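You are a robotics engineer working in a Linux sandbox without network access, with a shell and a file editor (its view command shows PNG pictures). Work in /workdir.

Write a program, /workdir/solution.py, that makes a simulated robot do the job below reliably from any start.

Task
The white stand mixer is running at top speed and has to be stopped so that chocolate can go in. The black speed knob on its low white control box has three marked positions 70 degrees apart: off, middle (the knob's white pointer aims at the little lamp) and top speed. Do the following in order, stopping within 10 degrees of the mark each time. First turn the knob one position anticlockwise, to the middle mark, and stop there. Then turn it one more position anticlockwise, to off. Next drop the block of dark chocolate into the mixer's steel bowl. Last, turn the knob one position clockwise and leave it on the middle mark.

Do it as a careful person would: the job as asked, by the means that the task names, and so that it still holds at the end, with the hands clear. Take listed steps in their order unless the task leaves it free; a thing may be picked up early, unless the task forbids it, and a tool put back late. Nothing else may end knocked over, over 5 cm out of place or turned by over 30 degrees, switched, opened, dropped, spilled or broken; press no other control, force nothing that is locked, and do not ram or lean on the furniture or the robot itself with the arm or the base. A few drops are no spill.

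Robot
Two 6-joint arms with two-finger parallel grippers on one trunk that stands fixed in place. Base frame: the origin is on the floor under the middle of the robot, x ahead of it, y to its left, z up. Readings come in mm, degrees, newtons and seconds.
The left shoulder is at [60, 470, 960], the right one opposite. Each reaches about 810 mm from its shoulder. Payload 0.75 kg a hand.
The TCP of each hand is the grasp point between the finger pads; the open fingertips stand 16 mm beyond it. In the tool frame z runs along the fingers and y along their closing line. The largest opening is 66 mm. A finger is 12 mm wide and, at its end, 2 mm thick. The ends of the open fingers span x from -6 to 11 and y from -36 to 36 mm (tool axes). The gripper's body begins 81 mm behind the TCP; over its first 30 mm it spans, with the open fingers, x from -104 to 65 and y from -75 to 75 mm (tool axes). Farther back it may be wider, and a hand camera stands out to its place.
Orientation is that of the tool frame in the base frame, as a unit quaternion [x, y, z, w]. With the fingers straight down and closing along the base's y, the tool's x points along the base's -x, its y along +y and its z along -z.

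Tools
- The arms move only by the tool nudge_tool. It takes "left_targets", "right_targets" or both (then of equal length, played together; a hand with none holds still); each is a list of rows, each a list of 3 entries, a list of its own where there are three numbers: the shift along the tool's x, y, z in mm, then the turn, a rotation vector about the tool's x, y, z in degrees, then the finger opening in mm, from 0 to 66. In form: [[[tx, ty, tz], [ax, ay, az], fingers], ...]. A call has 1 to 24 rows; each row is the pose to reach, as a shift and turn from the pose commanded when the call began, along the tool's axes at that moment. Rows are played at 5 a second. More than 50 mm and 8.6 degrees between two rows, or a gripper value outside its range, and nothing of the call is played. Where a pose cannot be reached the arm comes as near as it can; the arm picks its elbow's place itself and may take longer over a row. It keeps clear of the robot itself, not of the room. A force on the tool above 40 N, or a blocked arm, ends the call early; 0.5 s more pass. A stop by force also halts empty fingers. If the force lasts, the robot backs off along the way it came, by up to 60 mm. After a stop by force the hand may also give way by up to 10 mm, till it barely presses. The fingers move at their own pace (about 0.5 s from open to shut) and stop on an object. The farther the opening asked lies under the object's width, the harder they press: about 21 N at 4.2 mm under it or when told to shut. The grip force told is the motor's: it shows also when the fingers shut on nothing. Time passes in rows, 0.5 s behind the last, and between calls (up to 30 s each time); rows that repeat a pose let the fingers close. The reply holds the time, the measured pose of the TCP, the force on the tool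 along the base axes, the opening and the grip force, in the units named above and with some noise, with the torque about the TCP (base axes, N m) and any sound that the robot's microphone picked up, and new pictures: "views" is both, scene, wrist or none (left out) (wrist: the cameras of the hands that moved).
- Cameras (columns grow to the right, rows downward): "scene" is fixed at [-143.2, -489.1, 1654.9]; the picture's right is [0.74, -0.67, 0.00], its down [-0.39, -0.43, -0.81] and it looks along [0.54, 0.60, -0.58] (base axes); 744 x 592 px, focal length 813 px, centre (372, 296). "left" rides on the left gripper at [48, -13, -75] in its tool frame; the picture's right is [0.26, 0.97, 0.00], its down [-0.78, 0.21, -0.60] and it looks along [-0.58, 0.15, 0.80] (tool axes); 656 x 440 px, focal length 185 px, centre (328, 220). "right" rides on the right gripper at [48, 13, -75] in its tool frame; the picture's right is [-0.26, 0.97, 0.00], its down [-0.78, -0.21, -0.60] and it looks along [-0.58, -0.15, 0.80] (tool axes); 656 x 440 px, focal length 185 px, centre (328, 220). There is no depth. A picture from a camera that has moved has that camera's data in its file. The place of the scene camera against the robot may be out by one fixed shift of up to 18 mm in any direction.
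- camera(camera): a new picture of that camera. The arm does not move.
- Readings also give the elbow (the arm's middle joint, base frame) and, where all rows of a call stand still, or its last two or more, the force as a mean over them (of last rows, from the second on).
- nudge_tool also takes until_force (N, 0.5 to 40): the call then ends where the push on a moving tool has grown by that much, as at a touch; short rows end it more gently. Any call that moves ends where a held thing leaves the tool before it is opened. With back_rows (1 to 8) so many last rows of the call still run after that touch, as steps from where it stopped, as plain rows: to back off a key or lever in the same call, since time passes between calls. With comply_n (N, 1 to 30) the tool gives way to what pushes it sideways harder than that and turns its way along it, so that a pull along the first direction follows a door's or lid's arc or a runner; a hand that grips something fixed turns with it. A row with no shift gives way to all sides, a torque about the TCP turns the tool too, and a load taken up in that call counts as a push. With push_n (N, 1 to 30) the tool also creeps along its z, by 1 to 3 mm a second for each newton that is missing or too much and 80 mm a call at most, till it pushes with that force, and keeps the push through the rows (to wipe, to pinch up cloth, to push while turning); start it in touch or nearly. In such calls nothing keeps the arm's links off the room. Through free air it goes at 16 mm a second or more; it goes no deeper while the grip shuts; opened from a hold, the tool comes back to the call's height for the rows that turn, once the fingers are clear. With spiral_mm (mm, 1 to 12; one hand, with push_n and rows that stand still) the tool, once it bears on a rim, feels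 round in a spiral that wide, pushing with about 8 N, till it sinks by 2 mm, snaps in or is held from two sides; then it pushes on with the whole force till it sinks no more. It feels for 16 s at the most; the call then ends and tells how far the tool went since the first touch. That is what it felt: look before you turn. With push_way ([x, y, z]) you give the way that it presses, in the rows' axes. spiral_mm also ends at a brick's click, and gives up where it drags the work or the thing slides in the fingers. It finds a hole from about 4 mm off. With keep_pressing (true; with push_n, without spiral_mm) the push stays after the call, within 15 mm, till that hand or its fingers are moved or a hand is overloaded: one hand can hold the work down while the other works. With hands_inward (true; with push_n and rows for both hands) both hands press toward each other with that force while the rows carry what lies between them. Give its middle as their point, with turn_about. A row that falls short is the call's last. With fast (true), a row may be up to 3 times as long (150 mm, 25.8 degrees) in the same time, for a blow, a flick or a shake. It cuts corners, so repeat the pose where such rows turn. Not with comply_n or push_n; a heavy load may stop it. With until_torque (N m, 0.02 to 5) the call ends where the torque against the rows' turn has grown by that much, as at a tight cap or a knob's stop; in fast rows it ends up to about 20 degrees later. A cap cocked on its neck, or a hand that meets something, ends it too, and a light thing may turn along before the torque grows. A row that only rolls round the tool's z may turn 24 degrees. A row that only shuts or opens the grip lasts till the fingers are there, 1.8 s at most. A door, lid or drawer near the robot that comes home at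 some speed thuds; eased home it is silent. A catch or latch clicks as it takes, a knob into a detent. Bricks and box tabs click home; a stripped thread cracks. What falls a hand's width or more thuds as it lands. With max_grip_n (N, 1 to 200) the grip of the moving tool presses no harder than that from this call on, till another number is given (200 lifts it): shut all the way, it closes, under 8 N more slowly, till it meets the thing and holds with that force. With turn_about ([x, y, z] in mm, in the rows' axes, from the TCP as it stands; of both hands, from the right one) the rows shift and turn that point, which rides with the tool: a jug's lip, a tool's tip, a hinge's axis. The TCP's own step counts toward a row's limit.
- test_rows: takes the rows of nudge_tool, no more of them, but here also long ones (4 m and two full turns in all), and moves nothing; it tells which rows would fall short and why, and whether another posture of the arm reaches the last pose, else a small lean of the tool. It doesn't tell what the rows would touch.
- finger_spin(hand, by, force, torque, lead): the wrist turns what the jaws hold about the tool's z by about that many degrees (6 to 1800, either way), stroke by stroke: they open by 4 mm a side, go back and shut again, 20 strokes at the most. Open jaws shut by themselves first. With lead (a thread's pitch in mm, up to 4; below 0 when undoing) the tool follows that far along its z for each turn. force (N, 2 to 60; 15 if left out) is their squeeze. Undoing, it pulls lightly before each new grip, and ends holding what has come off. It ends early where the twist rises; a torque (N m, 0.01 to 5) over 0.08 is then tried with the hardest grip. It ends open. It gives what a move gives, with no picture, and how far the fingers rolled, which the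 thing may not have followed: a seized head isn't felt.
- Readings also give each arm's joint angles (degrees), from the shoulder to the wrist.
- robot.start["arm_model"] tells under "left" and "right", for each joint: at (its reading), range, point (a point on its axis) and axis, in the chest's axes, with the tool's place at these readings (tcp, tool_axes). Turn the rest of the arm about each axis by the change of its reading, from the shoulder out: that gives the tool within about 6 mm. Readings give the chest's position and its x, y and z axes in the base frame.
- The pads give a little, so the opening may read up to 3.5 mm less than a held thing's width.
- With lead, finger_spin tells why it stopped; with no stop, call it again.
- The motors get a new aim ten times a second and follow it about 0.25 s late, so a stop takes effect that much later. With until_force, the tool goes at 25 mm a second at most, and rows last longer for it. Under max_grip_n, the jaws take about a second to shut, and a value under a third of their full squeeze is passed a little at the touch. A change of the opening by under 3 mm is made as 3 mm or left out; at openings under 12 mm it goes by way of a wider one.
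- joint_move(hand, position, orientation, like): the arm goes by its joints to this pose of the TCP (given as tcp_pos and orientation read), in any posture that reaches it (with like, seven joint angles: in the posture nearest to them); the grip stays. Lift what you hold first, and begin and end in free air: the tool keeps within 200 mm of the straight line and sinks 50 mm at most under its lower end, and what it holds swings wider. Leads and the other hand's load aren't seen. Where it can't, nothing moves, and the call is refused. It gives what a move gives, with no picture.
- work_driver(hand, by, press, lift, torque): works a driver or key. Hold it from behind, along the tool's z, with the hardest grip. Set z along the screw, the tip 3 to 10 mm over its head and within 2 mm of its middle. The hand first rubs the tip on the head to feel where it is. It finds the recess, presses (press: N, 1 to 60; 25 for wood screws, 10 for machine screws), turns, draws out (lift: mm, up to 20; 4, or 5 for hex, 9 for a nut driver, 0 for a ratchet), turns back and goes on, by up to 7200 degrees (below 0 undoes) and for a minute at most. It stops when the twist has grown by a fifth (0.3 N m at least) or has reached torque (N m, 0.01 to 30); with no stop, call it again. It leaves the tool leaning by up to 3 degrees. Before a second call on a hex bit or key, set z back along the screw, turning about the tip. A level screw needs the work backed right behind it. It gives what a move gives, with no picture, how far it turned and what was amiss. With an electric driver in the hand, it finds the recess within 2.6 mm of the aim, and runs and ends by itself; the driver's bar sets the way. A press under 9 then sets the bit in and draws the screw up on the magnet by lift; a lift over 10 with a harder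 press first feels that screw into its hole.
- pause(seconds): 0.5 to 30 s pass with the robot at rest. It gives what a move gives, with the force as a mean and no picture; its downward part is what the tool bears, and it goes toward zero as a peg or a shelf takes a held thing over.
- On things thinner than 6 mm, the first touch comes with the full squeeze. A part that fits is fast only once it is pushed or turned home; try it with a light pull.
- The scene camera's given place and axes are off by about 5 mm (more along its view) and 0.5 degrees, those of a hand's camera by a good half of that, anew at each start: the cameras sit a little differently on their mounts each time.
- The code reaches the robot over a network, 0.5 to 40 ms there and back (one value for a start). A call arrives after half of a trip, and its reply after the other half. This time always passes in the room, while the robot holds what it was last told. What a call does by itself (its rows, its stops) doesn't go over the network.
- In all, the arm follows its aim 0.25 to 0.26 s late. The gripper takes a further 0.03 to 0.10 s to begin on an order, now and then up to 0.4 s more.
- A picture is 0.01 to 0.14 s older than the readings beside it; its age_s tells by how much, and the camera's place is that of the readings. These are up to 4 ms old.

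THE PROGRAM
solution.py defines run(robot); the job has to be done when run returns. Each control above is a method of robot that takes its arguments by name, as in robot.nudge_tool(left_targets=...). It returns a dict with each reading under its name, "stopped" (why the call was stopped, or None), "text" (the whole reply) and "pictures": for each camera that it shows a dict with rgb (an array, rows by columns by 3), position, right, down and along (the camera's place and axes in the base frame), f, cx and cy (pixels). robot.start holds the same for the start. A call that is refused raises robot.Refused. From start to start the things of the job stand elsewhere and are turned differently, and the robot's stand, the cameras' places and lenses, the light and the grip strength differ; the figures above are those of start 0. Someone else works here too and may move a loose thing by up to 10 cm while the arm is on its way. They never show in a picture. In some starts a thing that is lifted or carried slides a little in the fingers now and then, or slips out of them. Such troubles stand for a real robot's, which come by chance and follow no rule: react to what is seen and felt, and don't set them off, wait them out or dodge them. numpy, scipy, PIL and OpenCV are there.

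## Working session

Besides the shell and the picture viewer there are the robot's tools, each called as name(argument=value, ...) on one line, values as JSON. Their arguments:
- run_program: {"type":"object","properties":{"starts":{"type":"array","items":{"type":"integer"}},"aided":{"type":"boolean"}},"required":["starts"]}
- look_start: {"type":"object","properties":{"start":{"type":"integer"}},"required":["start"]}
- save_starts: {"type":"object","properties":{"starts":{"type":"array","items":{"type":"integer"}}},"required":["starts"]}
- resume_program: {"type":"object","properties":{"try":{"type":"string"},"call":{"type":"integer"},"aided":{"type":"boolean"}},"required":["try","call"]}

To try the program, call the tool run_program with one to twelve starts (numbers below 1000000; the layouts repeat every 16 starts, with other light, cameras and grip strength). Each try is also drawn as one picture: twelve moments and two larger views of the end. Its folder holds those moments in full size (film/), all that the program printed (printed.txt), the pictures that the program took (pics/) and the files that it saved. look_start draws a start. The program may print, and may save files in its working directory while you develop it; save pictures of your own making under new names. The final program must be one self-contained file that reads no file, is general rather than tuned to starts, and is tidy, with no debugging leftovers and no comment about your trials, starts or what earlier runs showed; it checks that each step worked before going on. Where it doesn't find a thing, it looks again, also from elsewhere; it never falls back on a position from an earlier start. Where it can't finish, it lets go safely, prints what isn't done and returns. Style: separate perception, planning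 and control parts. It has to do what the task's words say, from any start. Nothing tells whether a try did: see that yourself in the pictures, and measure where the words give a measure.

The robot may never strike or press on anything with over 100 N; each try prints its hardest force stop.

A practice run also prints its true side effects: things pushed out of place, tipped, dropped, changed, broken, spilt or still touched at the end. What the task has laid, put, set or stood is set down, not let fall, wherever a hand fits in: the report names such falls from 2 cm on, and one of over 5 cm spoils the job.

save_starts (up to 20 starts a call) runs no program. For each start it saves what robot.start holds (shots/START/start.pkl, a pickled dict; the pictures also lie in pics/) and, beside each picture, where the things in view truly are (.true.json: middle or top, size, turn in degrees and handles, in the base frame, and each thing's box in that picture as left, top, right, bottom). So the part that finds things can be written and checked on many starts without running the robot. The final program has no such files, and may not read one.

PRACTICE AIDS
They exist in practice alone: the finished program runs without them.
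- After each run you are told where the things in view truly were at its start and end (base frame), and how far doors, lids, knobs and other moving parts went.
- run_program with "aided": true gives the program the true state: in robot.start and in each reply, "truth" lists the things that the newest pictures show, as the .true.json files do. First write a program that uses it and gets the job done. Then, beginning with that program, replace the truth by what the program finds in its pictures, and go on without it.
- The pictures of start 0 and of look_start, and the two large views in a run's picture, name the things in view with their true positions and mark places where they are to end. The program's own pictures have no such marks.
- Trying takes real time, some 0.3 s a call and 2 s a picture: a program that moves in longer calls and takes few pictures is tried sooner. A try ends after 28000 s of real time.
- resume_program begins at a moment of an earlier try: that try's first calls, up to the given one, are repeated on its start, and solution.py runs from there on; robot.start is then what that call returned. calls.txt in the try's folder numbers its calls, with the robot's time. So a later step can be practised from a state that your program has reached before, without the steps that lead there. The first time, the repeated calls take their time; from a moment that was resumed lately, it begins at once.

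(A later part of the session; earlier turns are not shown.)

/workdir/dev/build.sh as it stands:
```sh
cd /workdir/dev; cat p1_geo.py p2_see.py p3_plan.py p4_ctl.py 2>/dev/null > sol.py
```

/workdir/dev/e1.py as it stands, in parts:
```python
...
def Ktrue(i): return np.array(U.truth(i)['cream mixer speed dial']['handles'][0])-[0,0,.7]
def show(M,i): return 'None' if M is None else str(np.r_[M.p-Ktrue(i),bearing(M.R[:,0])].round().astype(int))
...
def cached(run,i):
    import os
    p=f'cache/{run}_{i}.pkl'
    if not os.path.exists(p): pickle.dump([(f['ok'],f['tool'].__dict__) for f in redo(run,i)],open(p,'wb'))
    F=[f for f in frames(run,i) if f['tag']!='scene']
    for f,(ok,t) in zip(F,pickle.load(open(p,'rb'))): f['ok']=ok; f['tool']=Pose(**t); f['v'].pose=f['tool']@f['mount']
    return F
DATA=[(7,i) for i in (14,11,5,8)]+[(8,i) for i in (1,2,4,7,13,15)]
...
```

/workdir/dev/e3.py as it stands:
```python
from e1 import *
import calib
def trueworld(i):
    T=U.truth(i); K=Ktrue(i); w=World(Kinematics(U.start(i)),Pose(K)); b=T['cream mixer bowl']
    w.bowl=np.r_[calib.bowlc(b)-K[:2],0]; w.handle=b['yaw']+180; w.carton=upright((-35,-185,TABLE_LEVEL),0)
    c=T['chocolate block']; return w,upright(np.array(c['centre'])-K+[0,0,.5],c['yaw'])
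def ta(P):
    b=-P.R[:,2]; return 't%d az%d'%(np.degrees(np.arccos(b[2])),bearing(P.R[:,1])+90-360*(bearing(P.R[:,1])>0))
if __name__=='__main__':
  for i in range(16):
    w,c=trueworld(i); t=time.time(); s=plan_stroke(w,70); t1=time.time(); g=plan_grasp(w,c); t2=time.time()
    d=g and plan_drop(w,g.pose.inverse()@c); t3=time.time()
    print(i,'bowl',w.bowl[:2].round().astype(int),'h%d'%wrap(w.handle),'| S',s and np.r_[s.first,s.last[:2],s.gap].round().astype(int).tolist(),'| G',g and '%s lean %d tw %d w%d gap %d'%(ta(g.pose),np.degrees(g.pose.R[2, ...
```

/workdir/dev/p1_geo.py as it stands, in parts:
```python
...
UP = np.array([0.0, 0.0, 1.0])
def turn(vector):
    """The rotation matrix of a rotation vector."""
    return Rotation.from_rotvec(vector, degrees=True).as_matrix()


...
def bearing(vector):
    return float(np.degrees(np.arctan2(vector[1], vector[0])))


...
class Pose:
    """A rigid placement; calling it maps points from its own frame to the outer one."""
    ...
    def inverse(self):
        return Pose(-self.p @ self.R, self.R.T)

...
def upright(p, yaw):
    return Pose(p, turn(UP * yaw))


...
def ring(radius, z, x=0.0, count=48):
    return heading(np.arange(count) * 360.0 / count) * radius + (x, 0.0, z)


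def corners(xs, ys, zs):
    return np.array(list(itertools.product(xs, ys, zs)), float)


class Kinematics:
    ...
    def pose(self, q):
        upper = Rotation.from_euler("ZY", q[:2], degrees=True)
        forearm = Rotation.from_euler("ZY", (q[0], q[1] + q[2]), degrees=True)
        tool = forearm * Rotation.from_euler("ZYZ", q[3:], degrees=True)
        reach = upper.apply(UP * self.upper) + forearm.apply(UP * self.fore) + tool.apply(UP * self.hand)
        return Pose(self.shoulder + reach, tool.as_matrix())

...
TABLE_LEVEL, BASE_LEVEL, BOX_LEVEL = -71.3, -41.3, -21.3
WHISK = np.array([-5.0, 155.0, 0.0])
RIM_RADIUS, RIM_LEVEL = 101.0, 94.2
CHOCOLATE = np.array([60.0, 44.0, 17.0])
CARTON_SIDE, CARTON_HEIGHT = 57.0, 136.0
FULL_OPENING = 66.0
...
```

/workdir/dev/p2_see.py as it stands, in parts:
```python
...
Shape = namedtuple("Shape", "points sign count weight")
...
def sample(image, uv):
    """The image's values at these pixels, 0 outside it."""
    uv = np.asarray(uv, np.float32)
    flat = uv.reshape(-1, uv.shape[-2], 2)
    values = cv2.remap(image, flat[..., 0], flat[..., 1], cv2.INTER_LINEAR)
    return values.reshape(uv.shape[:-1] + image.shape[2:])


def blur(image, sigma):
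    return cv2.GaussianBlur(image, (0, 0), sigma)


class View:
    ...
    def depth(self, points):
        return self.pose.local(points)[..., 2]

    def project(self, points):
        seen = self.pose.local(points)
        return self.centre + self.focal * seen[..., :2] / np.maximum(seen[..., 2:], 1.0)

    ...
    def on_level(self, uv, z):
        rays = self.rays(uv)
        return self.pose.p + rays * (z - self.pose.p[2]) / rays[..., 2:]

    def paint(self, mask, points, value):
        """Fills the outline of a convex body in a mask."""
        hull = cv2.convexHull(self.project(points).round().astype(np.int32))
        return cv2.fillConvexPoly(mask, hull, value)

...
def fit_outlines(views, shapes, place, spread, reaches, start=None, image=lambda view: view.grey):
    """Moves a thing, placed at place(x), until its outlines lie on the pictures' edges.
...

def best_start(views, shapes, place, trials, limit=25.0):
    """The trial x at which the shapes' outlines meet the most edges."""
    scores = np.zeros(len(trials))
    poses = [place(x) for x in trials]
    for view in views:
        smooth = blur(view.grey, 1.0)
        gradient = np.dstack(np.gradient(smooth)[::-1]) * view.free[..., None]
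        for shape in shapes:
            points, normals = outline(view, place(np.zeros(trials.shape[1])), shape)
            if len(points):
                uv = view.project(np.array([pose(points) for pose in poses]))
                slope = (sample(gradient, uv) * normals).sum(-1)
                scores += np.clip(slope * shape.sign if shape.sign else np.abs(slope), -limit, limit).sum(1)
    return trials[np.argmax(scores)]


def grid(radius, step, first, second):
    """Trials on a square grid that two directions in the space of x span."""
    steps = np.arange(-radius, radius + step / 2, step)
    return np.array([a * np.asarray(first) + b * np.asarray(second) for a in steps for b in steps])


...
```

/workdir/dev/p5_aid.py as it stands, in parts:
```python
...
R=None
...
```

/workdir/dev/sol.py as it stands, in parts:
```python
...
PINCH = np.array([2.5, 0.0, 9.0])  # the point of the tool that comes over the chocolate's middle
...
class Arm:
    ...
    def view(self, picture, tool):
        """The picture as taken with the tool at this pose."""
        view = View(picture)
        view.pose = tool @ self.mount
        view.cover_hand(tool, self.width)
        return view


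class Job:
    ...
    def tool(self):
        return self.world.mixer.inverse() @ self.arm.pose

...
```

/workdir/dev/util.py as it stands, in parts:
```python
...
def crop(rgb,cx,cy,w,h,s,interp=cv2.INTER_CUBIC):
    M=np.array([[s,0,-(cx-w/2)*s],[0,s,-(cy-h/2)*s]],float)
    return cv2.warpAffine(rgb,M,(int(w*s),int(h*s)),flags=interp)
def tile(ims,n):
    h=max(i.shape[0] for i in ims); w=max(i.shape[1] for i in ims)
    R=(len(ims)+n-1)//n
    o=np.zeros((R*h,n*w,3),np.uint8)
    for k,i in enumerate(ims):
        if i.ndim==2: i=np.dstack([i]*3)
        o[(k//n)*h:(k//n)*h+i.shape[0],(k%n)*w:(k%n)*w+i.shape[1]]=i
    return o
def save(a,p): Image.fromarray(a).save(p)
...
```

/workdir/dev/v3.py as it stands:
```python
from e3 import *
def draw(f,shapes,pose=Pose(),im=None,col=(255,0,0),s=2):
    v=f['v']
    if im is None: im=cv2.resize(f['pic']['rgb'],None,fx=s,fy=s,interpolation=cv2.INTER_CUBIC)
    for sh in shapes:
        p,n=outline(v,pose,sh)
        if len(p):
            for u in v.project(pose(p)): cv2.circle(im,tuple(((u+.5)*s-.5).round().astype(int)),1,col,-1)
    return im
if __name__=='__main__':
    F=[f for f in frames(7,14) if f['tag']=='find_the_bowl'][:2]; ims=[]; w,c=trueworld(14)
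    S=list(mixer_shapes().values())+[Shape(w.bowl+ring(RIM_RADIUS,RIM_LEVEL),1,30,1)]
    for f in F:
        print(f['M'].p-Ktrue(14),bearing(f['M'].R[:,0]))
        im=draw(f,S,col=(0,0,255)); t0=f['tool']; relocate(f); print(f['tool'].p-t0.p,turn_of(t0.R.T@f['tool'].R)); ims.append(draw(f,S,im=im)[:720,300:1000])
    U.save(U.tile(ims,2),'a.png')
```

```bash
cd /workdir/dev; python3 - <<'E'
p2=open('p2_see.py').read()
p2+='''

# ---- the bowl ------------------------------------------------------------------------

def find_bowl(views):
    """A point on the bowl's axis, from its dark mouth around the whisk; None if it does not show."""
    shapes = {"mouth": Shape(ring(RIM_RADIUS, RIM_LEVEL, count=90), 1, 80, 1.0)}

    def place(x):
        return Pose(WHISK + x)

    start = best_start(views, shapes.values(), place, grid(66, 3, (1, 0, 0), (0, 1, 0)), limit=12.0)
    fit = fit_outlines(views, shapes, place, [30, 30, 0.3], (3, 2, 2), start)
    return fit.pose.p * (1, 1, 0) if fit.support["mouth"] > 0.4 else None


def handle_scores(view, bowl, bearings):
    """For each bearing, how much of a tube shows along the handle's line, and how much could."""
    bends = np.array([(106, 0, 80), (133, 0, 80), (143, 0, 70), (143, 0, 22), (133, 0, 12), (106, 0, 12)])
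    line = np.vstack([np.linspace(a, b, int(np.linalg.norm(b - a) / 4), endpoint=False) for a, b in zip(bends, bends[1:])])
    points = np.array([upright(bowl, angle)(line) for angle in bearings])
    sight = points + (view.pose.p - points) * np.linspace(0, 0.6, 16)[:, None, None, None]
    behind = ((np.linalg.norm((sight - bowl)[..., :2], axis=-1) < RIM_RADIUS + 2) & (sight[..., 2] < RIM_LEVEL + 2)).any(0)
    uv = view.project(points)
    along = np.gradient(uv, axis=1)
    along /= np.linalg.norm(along, axis=-1, keepdims=True)
    normal = along[..., ::-1] * (1, -1)
    radius = (view.focal * HANDLE_RADIUS / view.depth(points))[..., None]
    gradient = np.dstack(np.gradient(np.log(view.grey + 15))[::-1])
    sides = []
    for side in (-1, 1):
        slopes = np.array([sample(gradient, uv + side * share * radius * normal) for share in (0.5, 0.8, 1.1)])
        strength = np.abs((slopes * normal).sum(-1)) - 1.5 * np.abs((slopes * along).sum(-1))
        sides.append(np.clip(strength.max(0) / 0.05, 0, 1))
    shows = ~behind & (sample(view.free, uv) > 0.99)
    return (np.sqrt(sides[0] * sides[1]) * shows).mean(1), shows.mean(1)


def find_handle(views, bowl):
    """The bearing of the bowl's handle, or None if it is on the far side."""
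    bearings = np.arange(-230.0, 0.0)
    seen, shown = np.sum([handle_scores(view, bowl, bearings) for view in views], 0)
    scores = seen / np.maximum(shown, 1.2)
    return float(bearings[np.argmax(scores)]) if scores.max() > 0.5 else None
'''
open('p2_see.py','w').write(p2)
p1=open('p1_geo.py').read()
p1=p1.replace("RIM_RADIUS, RIM_LEVEL = 101.0, 94.2","RIM_RADIUS, RIM_LEVEL, HANDLE_RADIUS = 101.0, 94.2, 5.5")
open('p1_geo.py','w').write(p1)
E
sh build.sh; cat > e16.py <<'E'
from e3 import *
import sol
_f=sol.fit_outlines; last=[]
def spy(*a,**k):
    r=_f(*a,**k); last.append(r); return r
sol.fit_outlines=spy
B=np.arange(-230.,0)
for run,i in DATA:
    F=[f for f in cached(run,i) if f['tag']=='find_the_bowl']; w,c=trueworld(i); h=(w.handle+270)%360-270
    for k in range(0,min(len(F),6),2):
        V=[f['v'] for f in F[k:k+2]]; t=time.time(); b=find_bowl(V); s=last[-1].support['mouth']
        if b is None: print(i,'none',s); continue
        seen,shown=np.sum([handle_scores(v,b,B) for v in V],0); sc=seen/np.maximum(shown,1.2); j=sc.argmax(); o=sc[abs(B-h)>15]
        print(i,'err',(b-w.bowl)[:2],'sup %.2f'%s,'h %d found %d score %.2f other %.2f @%d'%(h,B[j],sc[j],o.max(),B[abs(B-h)>15][o.argmax()]),'%.1fs'%(time.time()-t))
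E
python3 e16.py
```

```text
14 err [0.4 0.8] sup 0.84 h -91 found -91 score 0.76 other 0.49 @-13 0.1s
14 err [0.4 0.8] sup 0.75 h -91 found -92 score 0.76 other 0.50 @-13 0.1s
11 err [2.  2.1] sup 0.89 h -93 found -94 score 0.77 other 0.46 @-15 0.1s
11 err [2.3 2.6] sup 0.81 h -93 found -94 score 0.79 other 0.42 @-16 0.1s
11 err [3.  2.6] sup 0.80 h -93 found -93 score 0.79 other 0.37 @-29 0.1s
5 err [1.8 1.9] sup 0.84 h -151 found -149 score 0.72 other 0.42 @-6 0.1s
5 err [1.2 1.4] sup 0.82 h -151 found -150 score 0.67 other 0.39 @-5 0.1s
5 err [1.3 1.1] sup 0.84 h -151 found -149 score 0.68 other 0.32 @-4 0.1s
8 err [-0.4 -0.5] sup 0.89 h -101 found -101 score 0.76 other 0.32 @-213 0.1s
8 err [-0.1 -0.5] sup 0.78 h -101 found -101 score 0.78 other 0.56 @-214 0.1s
8 err [-0.5 -0.8] sup 0.91 h -101 found -101 score 0.79 other 0.55 @-214 0.1s
1 err [0.1 0. ] sup 0.96 h 69 found -14 score 0.33 other 0.33 @-14 0.1s
1 err [ 0.2 -0.2] sup 0.89 h 69 found -17 score 0.36 other 0.36 @-17 0.1s
1 err [ 0.  -0.9] sup 0.94 h 69 found -16 score 0.41 other 0.41 @-16 0.1s
2 err [1.3 0.7] sup 0.93 h -50 found -48 score 0.90 other 0.35 @-27 0.1s
2 err [0.6 0.3] sup 0.94 h -50 found -48 score 0.89 other 0.32 @-15 0.1s
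2 err [0.2 0.4] sup 0.94 h -50 found -49 score 0.84 other 0.32 @-20 0.1s
4 err [2.5 2.4] sup 0.75 h -58 found -58 score 0.89 other 0.37 @-14 0.1s
4 err [2.5 2.3] sup 0.79 h -58 found -57 score 0.91 other 0.39 @-14 0.1s
4 err [2.  2.6] sup 0.80 h -58 found -58 score 0.90 other 0.37 @-13 0.1s
7 err [0.2 0.7] sup 0.93 h -243 found -17 score 0.40 other 0.40 @-17 0.1s
7 err [-0.3  0.4] sup 0.93 h -243 found -18 score 0.38 other 0.38 @-18 0.1s
7 err [-0.2  0.3] sup 0.91 h -243 found -18 score 0.38 other 0.38 @-18 0.1s
13 err [0.6 0.5] sup 0.97 h -148 found -147 score 0.73 other 0.31 @-2 0.1s
13 err [0.6 0.5] sup 0.95 h -148 found -148 score 0.72 other 0.30 @-2 0.1s
13 err [0.5 0.3] sup 0.96 h -148 found -149 score 0.67 other 0.28 @-2 0.1s
15 err [0.7 0.8] sup 0.91 h -227 found -226 score 0.69 other 0.39 @-4 0.1s
15 err [0.7 0.6] sup 0.90 h -227 found -226 score 0.69 other 0.42 @-6 0.1s
15 err [0.3 0.2] sup 0.95 h -227 found -226 score 0.72 other 0.38 @-6 0.1s
```

```bash
cd /workdir/dev; sed -i 's/np.arange(-230.0, 0.0)/np.arange(-230.0, -25.0)/; s/if scores.max() > 0.5 else/if scores.max() > 0.52 else/' p2_see.py; sh build.sh; cat > e17.py <<'E'
from v3 import *
ims=[]
for run,i in DATA[:9]:
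    f=[f for f in cached(run,i) if f['tag']=='scan_table'][0]; w,c=trueworld(i)
    im=draw(f,[Shape(corners((-28.5,28.5),(-28.5,28.5),(z,)),1,24,1) for z in(0,120)],w.carton,col=(0,0,255),s=1)
    im=draw(f,[Shape(corners((-30,30),(-22,22),(-8.5,8.5)),1,14,1)],c,im=im,col=(0,255,0),s=1)
    ims.append(im[:280,60:560])
U.save(U.tile(ims,3),'a.png')
E
python3 e17.py
```

```text
(no output)
```

View /workdir/dev/a.png

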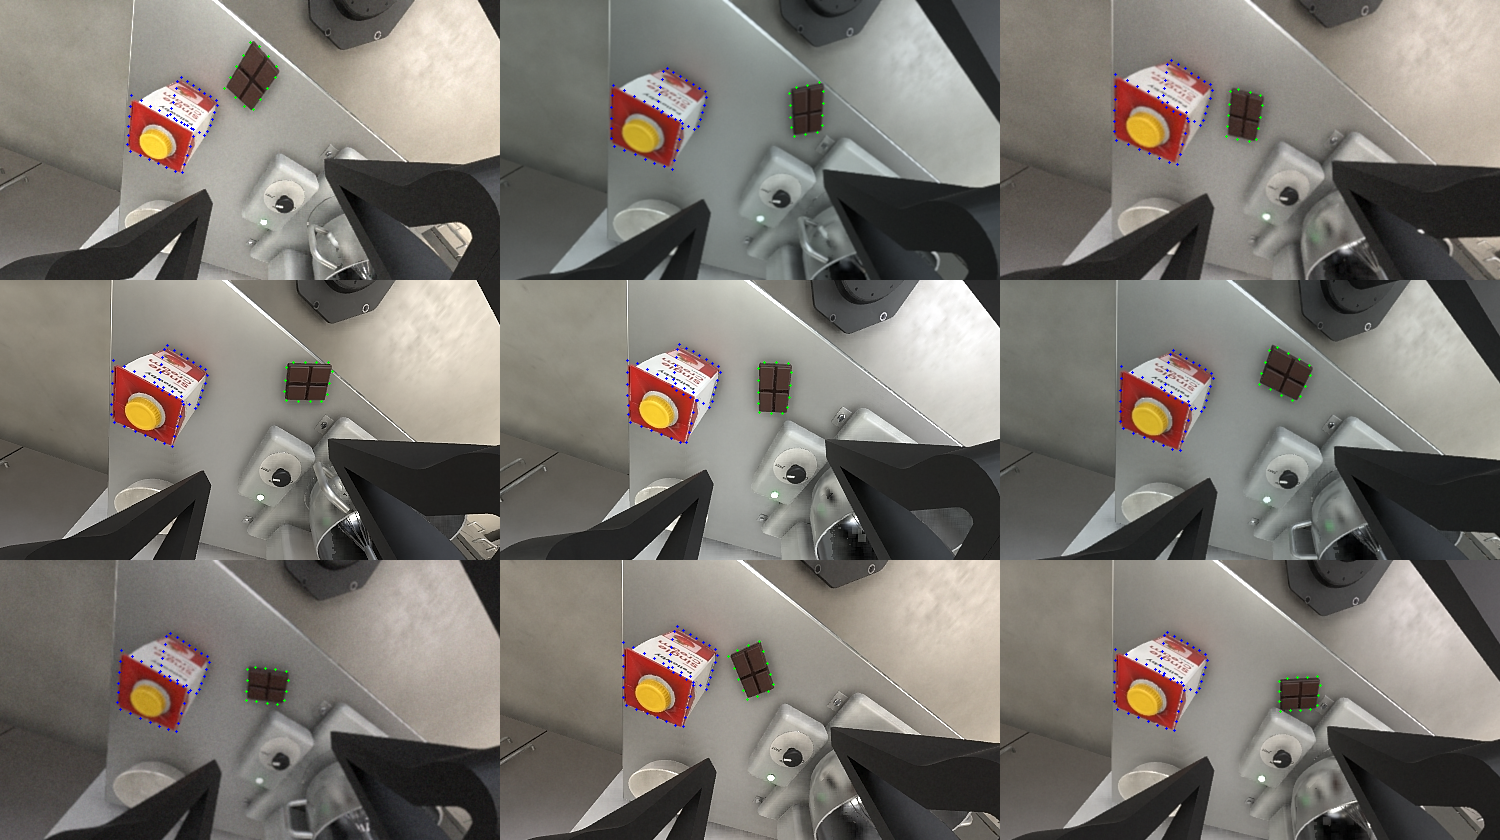

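```bash
cd /workdir/dev; cat > e18.py <<'E'
from v3 import *
ims=[]
for run,i in DATA:
    F=cached(run,i); f=[f for f in F if f['tag']=='scan_table'][0]; w,c=trueworld(i); v=f['v']
    def col(P): 
        x=np.median(sample(v.rgb,v.project(P)),0); return '%s r%.2f'%(x.round().astype(int),(x[0]-x[1])/(x.sum()+30))
    print(i,'choc',col(c(corners((-18,-10,10,18),(-13,-8,8,13),(8,)))),'table',col(c(ring(50,-8,count=16))),'red',col(w.carton(ring(25,120))),'cap',col(w.carton(ring(6,136))),'finger',np.median(v.rgb[300:340,100:200].reshape(-1,3),0).round())
    if i in(5,4,11,2):
        for g in [g for g in F if g['tag']=='pick'][-1:]+[g for g in F if g['tag']=='carry'][1:3]:
            rgb=g['v'].rgb; red=(rgb[...,0]-rgb[...,1])/(rgb.sum(2)+30); red=np.clip(blur(red,1)*1000+60,0,255).astype(np.uint8)
            ims+=[np.clip(255*(U.crop(g['pic']['rgb'],325,155,170,170,1.5)/255.)**.6,0,255).astype(np.uint8),U.crop(red,325,155,170,170,1.5)]
U.save(U.tile(ims,6),'a.png')
E
python3 e18.py
```

```text
14 choc [80 57 49] r0.11 table [169 166 158] r0.01 red [185  51  43] r0.43 cap [254 217  61] r0.07 finger [40. 39. 38.]
11 choc [56 42 36] r0.09 table [124 130 127] r-0.02 red [135  39  32] r0.41 cap [198 168  41] r0.07 finger [154. 163. 165.]
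5 choc [65 46 40] r0.11 table [141 137 130] r0.01 red [154  40  31] r0.44 cap [227 178  42] r0.10 finger [193. 191. 191.]
8 choc [69 48 40] r0.12 table [140 138 128] r0.01 red [157  41  31] r0.45 cap [235 187  44] r0.10 finger [180. 179. 178.]
1 choc [76 55 48] r0.10 table [162 163 156] r-0.00 red [175  46  37] r0.45 cap [248 205  49] r0.08 finger [38. 38. 38.]
2 choc [61 44 39] r0.10 table [130 133 129] r-0.01 red [143  40  31] r0.42 cap [211 176  43] r0.08 finger [44. 46. 46.]
4 choc [54 37 32] r0.11 table [119 117 114] r0.01 red [127  33  28] r0.43 cap [188 150  35] r0.10 finger [32. 31. 32.]
7 choc [70 49 42] r0.11 table [152 147 140] r0.01 red [165  41  33] r0.46 cap [232 182  42] r0.10 finger [122. 119. 117.]
13 choc [62 42 36] r0.12 table [142 139 132] r0.01 red [157  40  32] r0.45 cap [230 183  44] r0.10 finger [177. 175. 172.]
15 choc [61 43 37] r0.11 table [132 135 131] r-0.01 red [149  38  32] r0.44 cap [215 176  42] r0.08 finger [161. 165. 166.]
```

View /workdir/dev/a.png

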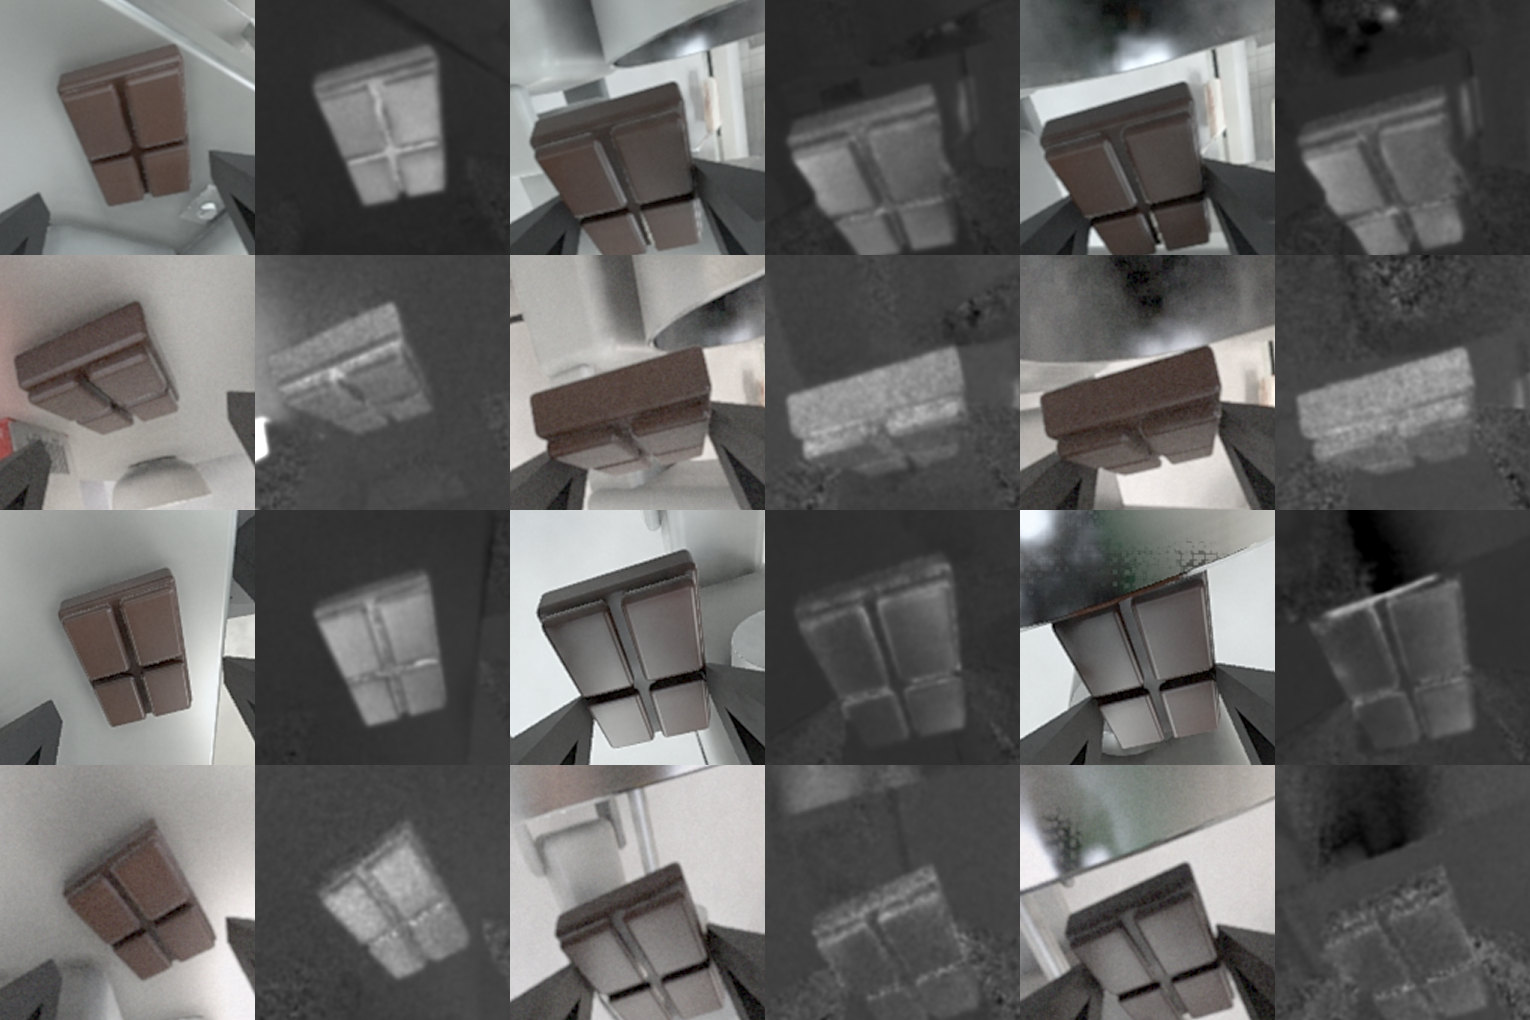

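```bash
cd /workdir/dev; python3 - <<'E'
p2=open('p2_see.py').read()
p2=p2.replace("def best_start(views, shapes, place, trials, limit=25.0):","def best_start(views, shapes, place, trials, limit=25.0):")
p2+='''

# ---- the carton and the chocolate ----------------------------------------------------

def tint(view, first, second):
    """By how much one colour channel outweighs another, less the camera's colour cast."""
    share = blur((view.rgb[..., first] - view.rgb[..., second]) / (view.rgb.sum(2) + 30), 0.8)
    return share - np.median(share[view.grey > 80])


def blobs(mask, least):
    """The middles and sizes of the patches in a mask, the largest first."""
    _, _, stats, middles = cv2.connectedComponentsWithStats(cv2.morphologyEx(mask.astype(np.uint8), cv2.MORPH_OPEN, np.ones((3, 3))))
    patches = zip(middles[1:], stats[1:, cv2.CC_STAT_AREA])
    return sorted((patch for patch in patches if patch[1] >= least), key=lambda patch: -patch[1])


def find_carton(view):
    """The pose of the carton's foot, from its yellow cap and red top; None if it does not show."""
    half = CARTON_SIDE / 2
    shapes = {"top": Shape(corners((-half, half), (-half, half), (CARTON_SHOULDER,)), -1, 60, 1.0)}
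    warmth = 255 * tint(view, 0, 2)
    for middle, _ in blobs((tint(view, 1, 2) > 0.18) & (view.free > 0), 40)[:3]:
        foot = view.on_level(middle, TABLE_LEVEL + CARTON_HEIGHT - 4) - UP * (CARTON_HEIGHT - 4)
        fits = [fit_outlines([view], shapes, lambda x: upright(foot + (x[0], x[1], 0), yaw + x[2]), [3, 3, 15],
                             (6, 4, 3), image=lambda _: warmth) for yaw in range(0, 90, 15)]
        best = max(fits, key=lambda fit: fit.support["top"])
        if best.support["top"] > 0.3 and np.linalg.norm(foot) < 450:
            return best.pose
    return None


def chocolate_shapes():
    """The slab with its raised squares."""
    x, y, z = CHOCOLATE / 2
    slab, squares = corners((-x, x), (-y, y), (-z, z - 6)), corners((3 - x, x - 3), (3 - y, y - 3), (z,))
    return {"block": Shape(np.vstack([slab, squares]) * (0.99, 0.99, 1), 1, 80, 1.0)}


def fit_resting(view, middle, level, lie, tilt):
    """The chocolate that shows at these pixels, resting on a level about the way that lie turns it."""
    shapes = chocolate_shapes()

    def height(axes):
        return level - (shapes["block"].points @ axes[2]).min()

    spot = view.on_level(middle, height(lie))
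    fits = []
    for yaw in range(0, 180, 20):
        def place(x):
            axes = turn((x[3], x[4], 0)) @ turn(UP * (yaw + x[2])) @ lie
            return Pose((spot[0] + x[0], spot[1] + x[1], height(axes)), axes)

        fits.append(fit_outlines([view], shapes, place, [10, 10, 20, tilt, tilt], (8, 5, 3, 2)))
    return max(fits, key=lambda fit: fit.support["block"])


def find_chocolate(view):
    """The chocolate's pose, lying flat or else on an edge or aslant; None if it does not show."""
    redness = tint(view, 0, 1)
    surroundings = cv2.morphologyEx(view.grey, cv2.MORPH_CLOSE, np.ones((81, 81)))
    brown = (redness > 0.045) & (redness < 0.22) & (view.grey < 0.6 * surroundings) & (view.free > 0)
    patches = []
    for middle, size in blobs(cv2.morphologyEx(brown.astype(np.uint8), cv2.MORPH_CLOSE, np.ones((3, 3))), 80):
        spot = view.on_level(middle, TABLE_LEVEL)
        face = CHOCOLATE[0] * CHOCOLATE[1] * (view.focal / view.depth(spot)) ** 2
        if view.depth(spot) > 0 and np.linalg.norm(spot) < 400 and 0.15 * face < size < 4 * face:
            patches.append(middle)
    flat, edges = [np.eye(3)], [turn((90, 0, 0)), turn((0, 90, 0))]
    aslant = [turn(way) for way in ((35, 0, 0), (-35, 0, 0), (0, 35, 0), (0, -35, 0))]
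    best, best_support = None, 0.55
    for levels, lies, tilt, handicap in (((TABLE_LEVEL,), flat, 0.5, 0.0), ((BASE_LEVEL, BOX_LEVEL), flat, 0.5, 0.05),
                                         ((TABLE_LEVEL,), edges, 0.5, 0.05), ((TABLE_LEVEL,), flat + aslant, 20.0, 0.12)):
        for middle, level, lie in itertools.product(patches[:3], levels, lies):
            fit = fit_resting(view, middle, level, lie, tilt)
            if fit.support["block"] - handicap > best_support:
                best, best_support = fit.pose, fit.support["block"] - handicap
        if best_support > 0.8:
            break
    return best


def follow_chocolate(view, chocolate):
    """The chocolate's exact pose, if it still lies about where it did."""
    def place(x):
        return Pose(chocolate.p + x[:3], turn(x[3:]) @ chocolate.R)

    shapes = chocolate_shapes()
    start = best_start([view], shapes.values(), place, grid(9, 1, *np.eye(6)[:2]))
    fit = fit_outlines([view], shapes, place, [5, 5, 2, 0.4, 0.4, 5], (6, 4, 3, 2), start)
    return fit.pose if fit.support["block"] > 0.55 and np.linalg.norm(fit.x[:3]) < 11 else None


def find_load(view, tool, held):
    """The pose of the chocolate in the fingers, where it may have slid or turned."""
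    def place(x):
        return tool @ Pose(held.p + (x[0], x[3], x[1]), turn((x[4], x[2], x[5])) @ held.R)

    shapes = chocolate_shapes()
    starts = [np.zeros(6)] + [best_start([view], shapes.values(), lambda x: place(x + (0, 0, pitch, 0, 0, 0)),
                                         grid(16, 2, *np.eye(6)[:2])) + (0, 0, pitch, 0, 0, 0) for pitch in (-30, -15, 0, 15, 30)]
    fits = [fit_outlines([view], shapes, place, [8, 8, 15, 1, 1, 1], (8, 5, 3, 2), start) for start in starts]
    fit = max(fits, key=lambda fit: fit.support["block"] - 0.005 * np.linalg.norm(fit.x))
    return tool.inverse() @ fit.pose if fit.support["block"] > 0.45 else None
'''
open('p2_see.py','w').write(p2)
p1=open('p1_geo.py').read()
p1=p1.replace("CARTON_SIDE, CARTON_HEIGHT = 57.0, 136.0","CARTON_SIDE, CARTON_SHOULDER, CARTON_HEIGHT = 57.0, 120.0, 136.0")
open('p1_geo.py','w').write(p1)
E
sh build.sh; cat > e19.py <<'E'
from e3 import *
import sol
_f=sol.fit_outlines; last=[]
def spy(*a,**k):
    r=_f(*a,**k); last.append(r); return r
sol.fit_outlines=spy
def sup(): 
    s=max([sum(r.support.values()) for r in last],default=0); last.clear(); return 's%.2f'%s
def tr(f,i):
    c=f['T']['chocolate block']; return upright(np.array(c['centre'])-Ktrue(i)+[0,0,.5],c['yaw'])
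def d(a,b): return 'None' if a is None else '%s y%.0f t%.0f'%(a.p-b.p,(bearing(a.R[:,0])-bearing(b.R[:,0])+90)%180-90,np.degrees(np.arccos(abs(a.R[2,2]))))
if __name__=='__main__':
  for run,i in DATA:
    w,c=trueworld(i); ch=None; F=cached(run,i); last.clear(); s=''
    for f in F:
        t=time.time()
        if f['tag']=='scan_table':
            k=find_carton(f['v']); s+='\n  S carton %s %s'%(k and '%s %d'%((k.p-w.carton.p)[:2],(bearing(k.R[:,0])+45)%90-45),sup()); ch=find_chocolate(f['v']); s+=' choc %s %s %.1fs'%(d(ch,tr(f,i)),sup(),time.time()-t)
        if f['tag']=='pick' and ch: ch=follow_chocolate(f['v'],ch); s+=' P %s %s'%(d(ch,tr(f,i)),sup())
    print(i,s)
E
python3 e19.py
```

```text
14 
  S carton [3.3 0.9] 0 s0.58 choc [0.1 0.7 0. ] y-1 t0 s1.00 0.1s
  S carton [3.2 0.5] 0 s0.53 choc [0.3 0.3 0. ] y-0 t0 s1.00 0.1s P [ 2.2 -0.1 -2. ] y-0 t0 s0.97 P [ 2.4 -0.6 -1.7] y-1 t0 s0.99
11 
  S carton [ 1.7 -0.4] 0 s0.52 choc [-1.1  1.5  0. ] y-1 t0 s1.00 0.1s
  S carton [ 2.7 -1.2] 0 s0.50 choc [-0.7  0.5  0.1] y-1 t0 s0.99 0.1s P [-1.9  0.5  0.4] y-1 t0 s0.97 P [-0.3  0.4 -1.2] y-1 t0 s0.91
  S carton [ 2.4 -1.1] 0 s0.52 choc None s0.35 0.4s
5 
  S carton [ 2.2 -0.1] 0 s0.52 choc [-0.6  0.4  0. ] y-1 t0 s1.00 0.1s
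  S carton [ 2.9 -1.1] 0 s0.52 choc [-0.4 -0.6  0. ] y-1 t0 s1.00 0.1s P [ 1.9 -1.  -0.2] y-1 t0 s0.95 P [ 2.1 -0.8 -0.2] y-1 t0 s0.93
  S carton [ 2.4 -1.2] 0 s0.53 choc [-0.  -0.9  0.1] y-0 t0 s1.00 0.1s P [ 1.4 -1.3  0.4] y-1 t0 s0.99 P [ 1.1 -1.3  0.7] y-1 t0 s0.93
  S carton [ 2.4 -1.3] 0 s0.52 choc [-0.1 -0.3  0. ] y-0 t0 s1.00 0.1s P [ 2.5 -1.9 -0.5] y-0 t0 s0.88 P [ 3.4 -2.4 -0.8] y-1 t1 s0.81
  S carton [ 2.8 -1.5] 0 s0.53 choc None s0.40 0.4s
8 
  S carton [2.8 1.1] 0 s0.55 choc [0.3 0.8 0. ] y-0 t0 s1.00 0.1s
  S carton [3.2 1.1] 0 s0.52 choc [0.9 0.6 0. ] y0 t0 s1.00 0.1s P [-0.6  0.3 -0.5] y-0 t0 s0.96 P [-0.6  0.4 -0.1] y-1 t0 s0.81
  S carton [2.9 1.1] 0 s0.53 choc None s0.42 0.4s
1 
  S carton [3.2 0.9] 0 s0.55 choc [0.2 0.7 0. ] y0 t0 s1.00 0.1s
  S carton [2.1 1.2] 0 s0.55 choc [0.1 0.9 0. ] y-0 t0 s1.00 0.1s P [ 1.3  0.7 -0.8] y-0 t0 s0.96 P [ 0.8  0.4 -0.4] y-0 t0 s0.90
  S carton [2.  1.4] 0 s0.57 choc None s0.30 0.4s
2 
  S carton [ 2.7 -0.2] 0 s0.52 choc [-0.6  0.6  0. ] y0 t0 s1.00 0.1s
  S carton [ 2.4 -0.2] 0 s0.52 choc [-0.6  0.6  0.1] y0 t0 s1.00 0.1s P [-0.4  1.1 -0.2] y0 t0 s0.97 P [-0.4  1.9 -0.3] y0 t0 s0.97
  S carton [ 2.7 -0.4] 0 s0.52 choc None s0.36 0.4s
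4 
  S carton [2.9 0.8] 0 s0.55 choc [-0.4  0.8  0. ] y-1 t0 s1.00 0.1s
  S carton [ 3.2 -0.1] 0 s0.53 choc [-0.4 -0.1  0. ] y-1 t0 s1.00 0.1s P [-2.8  3.2 -3.3] y-0 t0 s0.93 P [-2.2  0.7 -0.5] y-1 t0 s0.79
  S carton [ 3.4 -0.2] 0 s0.50 choc None s0.35 0.4s
7 
  S carton [3.3 0.5] 0 s0.50 choc [0.2 0.5 0. ] y0 t0 s1.00 0.1s
  S carton [3.  1.3] 0 s0.53 choc [0.7 0.8 0.1] y-0 t0 s1.00 0.1s P [ 0.3  0.9 -0.7] y-0 t0 s0.99 P None s0.20
  S carton [2.9 0.8] 0 s0.53 choc [0.9 0.1 0. ] y-0 t0 s1.00 0.1s P [ 1.6  0.4 -0.7] y-0 t0 s0.97 P [ 1.8  0.1 -0.2] y-0 t0 s0.95
  S carton [3.5 0.5] 0 s0.55 choc None s0.38 0.4s
13 
  S carton [2.6 0.9] 0 s0.55 choc [0.6 0.9 0. ] y-0 t0 s0.97 0.1s
  S carton [-2.8  0.5] 0 s0.47 choc [0.4 0.9 0. ] y-0 t0 s0.99 0.1s P [ 2.9 -2.1 -0.8] y-0 t0 s0.97 P [ 2.8 -2.7 -1.6] y-0 t0 s0.96
  S carton [2.2 0.9] 0 s0.55 choc None s0.40 0.4s
15 
  S carton [ 3.4 -0.5] 0 s0.47 choc [-0.2  0.4  0. ] y0 t0 s1.00 0.1s
  S carton [3.1 0.7] 0 s0.52 choc [0.5 0.8 0. ] y0 t0 s1.00 0.1s P [ 0.8  0.2 -1.3] y1 t0 s0.96 P [ 1.3 -0.2 -1. ] y1 t0 s0.85
  S carton [3.3 0.3] 0 s0.53 choc None s0.40 0.4s
```

```bash
cd /workdir/dev; python3 - <<'E'
p2=open('p2_see.py').read()
p2=p2.replace('''        fits = [fit_outlines([view], shapes, lambda x: upright(foot + (x[0], x[1], 0), yaw + x[2]), [3, 3, 15],
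                             (6, 4, 3), image=lambda _: warmth) for yaw in range(0, 90, 15)]
        best = max(fits, key=lambda fit: fit.support["top"])
        if best.support["top"] > 0.3 and np.linalg.norm(foot) < 450:
            return best.pose
''','''        fits = [fit_outlines([view], shapes, lambda x: upright(foot + (x[0], x[1], 0), yaw + x[2]), [3, 3, 15],
                             (6, 4, 3), image=lambda _: warmth) for yaw in range(0, 90, 15)]
        best = max(fits, key=lambda fit: fit.support["top"])
        if best.support["top"] > 0.3 and np.linalg.norm(foot) < 450:
            return Pose(foot, best.pose.R)
''')
p2=p2.replace('''            if fit.support["block"] - handicap > best_support:
''','''            inside = view.paint(np.zeros(brown.shape, np.uint8), fit.pose(chocolate_shapes()["block"].points), 1) > 0
            if fit.support["block"] - handicap > best_support and brown[inside].sum() > 0.5 * inside.sum():
''')
open('p2_see.py','w').write(p2)
E
sh build.sh; python3 e19.py | grep -o "S carton[^c]*choc [N[]" | cut -c10-40 | paste - - - - ; cat > e20.py <<'E'
from e19 import *
from v3 import draw
ims=[]
for run,i in DATA:
    F=cached(run,i); p=[f for f in F if f['tag']=='pick'][-1]; c=tr(p,i)
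    held=Pose(PINCH,p['tool'].R.T@c.R); az=bearing(p['tool'].R[:,1])-bearing(c.R[:,1]); held.R=p['tool'].R.T@turn(UP*((az+45)%90-45))@c.R; s=''
    for f in [f for f in F if f['tag']=='carry']:
        last.clear(); t=time.time(); h=find_load(f['v'],f['tool'],held); held=h or held
        s+=' | %s %s %s err %s'%(sup(),h and h.p,h and np.degrees(np.arccos(abs(h.R[2,2]))).round(),f['tool'](held.p)-tr(f,i).p)
        if i in(5,4,2,13): ims.append(draw(f,chocolate_shapes().values(),f['tool']@held,s=2)[120:560,440:880])
    print(i,s,'%.1fs'%(time.time()-t))
U.save(cv2.resize(U.tile(ims,6),None,fx=.6,fy=.6,interpolation=cv2.INTER_AREA),'a.png')
E
python3 e20.py
```

```text
[-1.2  0.2] 0 s0.58 choc [	[-1.2 -0. ] 0 s0.53 choc [	[-2.2 -1. ] 0 s0.52 choc [	[-1.2 -1.5] 0 s0.50 choc [
[-1.6 -1.5] 0 s0.52 choc N	[-1.9 -0.5] 0 s0.52 choc [	[-1.  -1.4] 0 s0.52 choc [	[-1.6 -1.2] 0 s0.53 choc [
[-1.5 -1.5] 0 s0.52 choc [	[-1.  -1.7] 0 s0.53 choc N	[-1.5  0.9] 0 s0.55 choc [	[-1.2  1.2] 0 s0.52 choc [
[-1.7  1.1] 0 s0.53 choc N	[-1.3  0.3] 0 s0.55 choc [	[-2.4  0.7] 0 s0.55 choc [	[-2.5  0.8] 0 s0.57 choc N
[-1.4 -0.5] 0 s0.52 choc [	[-1.7 -0.5] 0 s0.52 choc [	[-1.3 -0.7] 0 s0.52 choc N	[-1.4 -0.2] 0 s0.55 choc [
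[-0.9 -0.7] 0 s0.53 choc [	[-0.8 -0.7] 0 s0.50 choc N	[-1.3  0.6] 0 s0.50 choc [	[-1.6  1.1] 0 s0.53 choc [
[-1.7  0.6] 0 s0.53 choc [	[-0.9  0.4] 0 s0.55 choc N	[-1.7  0.3] 0 s0.55 choc [	[-2.2  0.1] 0 s0.47 choc [
[-2.1  0.5] 0 s0.55 choc N	[-0.6 -0.1] 0 s0.47 choc [	[-1.1  0.9] 0 s0.52 choc [	[-0.9  0.7] 0 s0.53 choc N
14  | s0.72 [ 2.5 -0.4 16.3] 32.0 err [ 3.1 -1.5 -2.5] | s0.70 [ 2.4 -0.4 16.6] 32.0 err [ 2.4 -0.4  0.3] | s0.65 [ 2.4 -0.4 16.7] 32.0 err [ 1.7 -0.2  1.3] 0.1s
11  | s0.65 [ 2.3 -0.4 10.6] 14.0 err [-0.9 -0.1 -1.9] | s0.65 [ 2.3 -0.4 10.7] 14.0 err [ 1.   1.4 -0.4] | s0.69 [ 2.2 -0.5 11.2] 14.0 err [ 2.9  1.8 -0.8] 0.1s
5  | s0.71 [ 2.7 -0.5 12.9] 48.0 err [ 1.5 -0.9 -0.3] | s0.68 [ 2.8 -0.4 12.8] 48.0 err [ 0.8  2.6 -0.2] | s0.70 [ 2.9 -0.4 12.9] 48.0 err [ 1.2  2.  -0.9] 0.1s
8  | s0.66 [ 1.7 -0.4 13.8] 17.0 err [-0.7  0.7 -1.1] | s0.66 [ 1.7 -0.4 13.9] 17.0 err [ 2.4  1.1 -0.2] | s0.64 [ 1.6 -0.5 13.9] 17.0 err [3.2 1.1 0.1] 0.1s
1  | s0.74 [ 4.  -0.3 13.3] 41.0 err [ 1.5  1.3 -1.4] | s0.71 [ 4.1 -0.4 13.4] 41.0 err [ 1.6  1.  -1.1] | s0.62 [ 3.9 -0.6 13.7] 41.0 err [2.5 1.4 1. ] 0.1s
2  | s0.69 [ 1.2 -0.5 11. ] 11.0 err [ 0.   0.9 -1.1] | s0.66 [ 9.8 -0.7 16.3] 14.0 err [ 2.6 -1.   0.6] | s0.34 None None err [ 3.  -1.1  1. ] 0.1s
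4  | s0.36 None None err [-0.9 -3.8 -0.7] | s0.30 None None err [-2.8 -1.4 -4.5] | s0.23 None None err [-1.9  0.  -3.9] 0.1s
7  | s0.26 None None err [0.3 0.6 2.5] | s0.25 None None err [-3.8 -2.   1.5] | s0.29 None None err [-4.3 -2.3  1.7] 0.1s
13  | s0.79 [-6.5 -1.  23.1] 17.0 err [ 3.2 -2.9 -2.3] | s0.82 [-6.5 -1.1 23.4] 17.0 err [ 1.4 -0.6 -0.7] | s0.79 [-6.5 -1.  23.4] 17.0 err [ 2.6 -0.4 -0.6] 0.1s
15  | s0.60 [ 3.3 -0.9 18.4] 12.0 err [ 0.3  2.  -2.4] | s0.65 [ 3.1 -1.2 19.1] 12.0 err [ 1.6  1.5 -0.2] | s0.66 [ 3.1 -1.2 19.9] 11.0 err [ 2.   3.4 -1.7] 0.1s
```

View /workdir/dev/a.png

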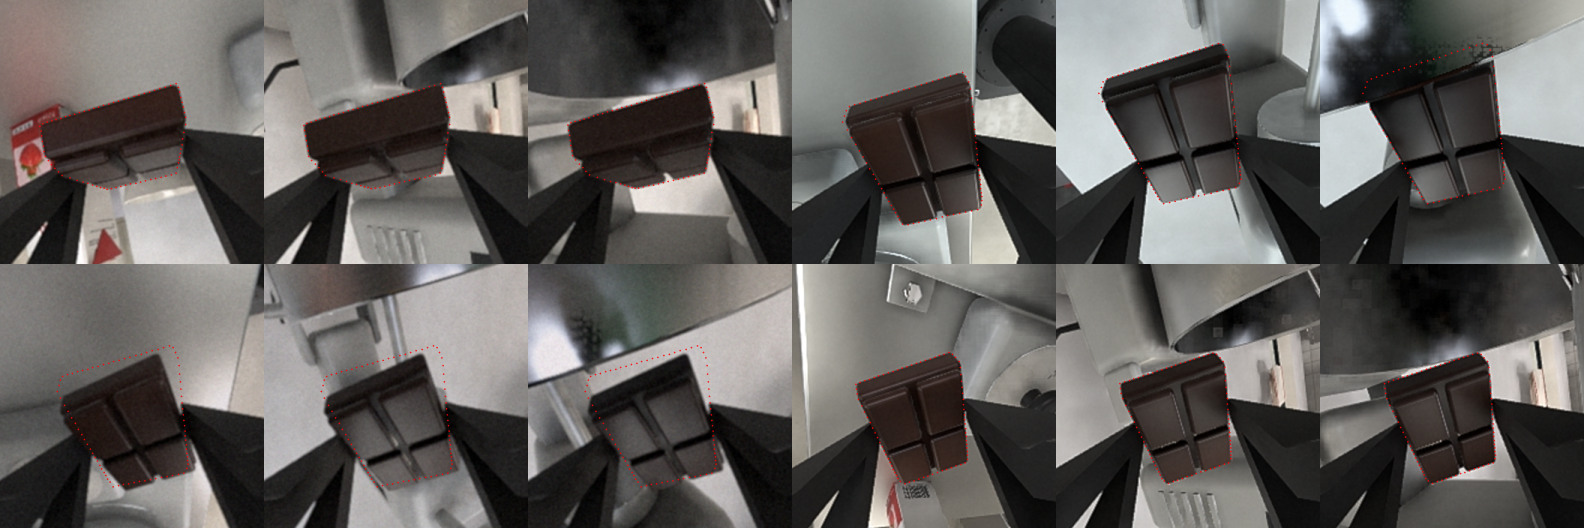

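```bash
cd /workdir/dev; python3 - <<'E'
from e19 import *
for run,i in DATA:
    F=cached(run,i); p=[f for f in F if f['tag']=='pick'][-1]; f=[f for f in F if f['tag']=='carry'][0]; c=f['T']['chocolate block']
    print(i,'before: twist %.0f'%((bearing(p['tool'].R[:,1])-p['T']['chocolate block']['yaw']+45)%90-45),'lean %.0f'%np.degrees(p['tool'].R[2,1]),'lifted: twist %.0f'%((bearing(f['tool'].R[:,1])-c['yaw']+45)%90-45),'tilt',c['tilt'],'w',f['w'])
E
```

```text
14 before: twist 4 lean 2 lifted: twist 1 tilt 0 w 42.2
11 before: twist 1 lean -0 lifted: twist 0 tilt 1 w 42.2
5 before: twist -9 lean 1 lifted: twist -1 tilt 2 w 42.4
8 before: twist -12 lean 2 lifted: twist -4 tilt 0 w 42.6
1 before: twist 1 lean 1 lifted: twist 1 tilt 1 w 42.5
2 before: twist -0 lean 1 lifted: twist -0 tilt 0 w 42.2
4 before: twist -19 lean -0 lifted: twist -9 tilt 0 w 44.8
7 before: twist -9 lean 0 lifted: twist -9 tilt 1 w 44.4
13 before: twist -0 lean 12 lifted: twist 3 tilt 0 w 41.7
15 before: twist -1 lean -12 lifted: twist -0 tilt 4 w 41.6
```

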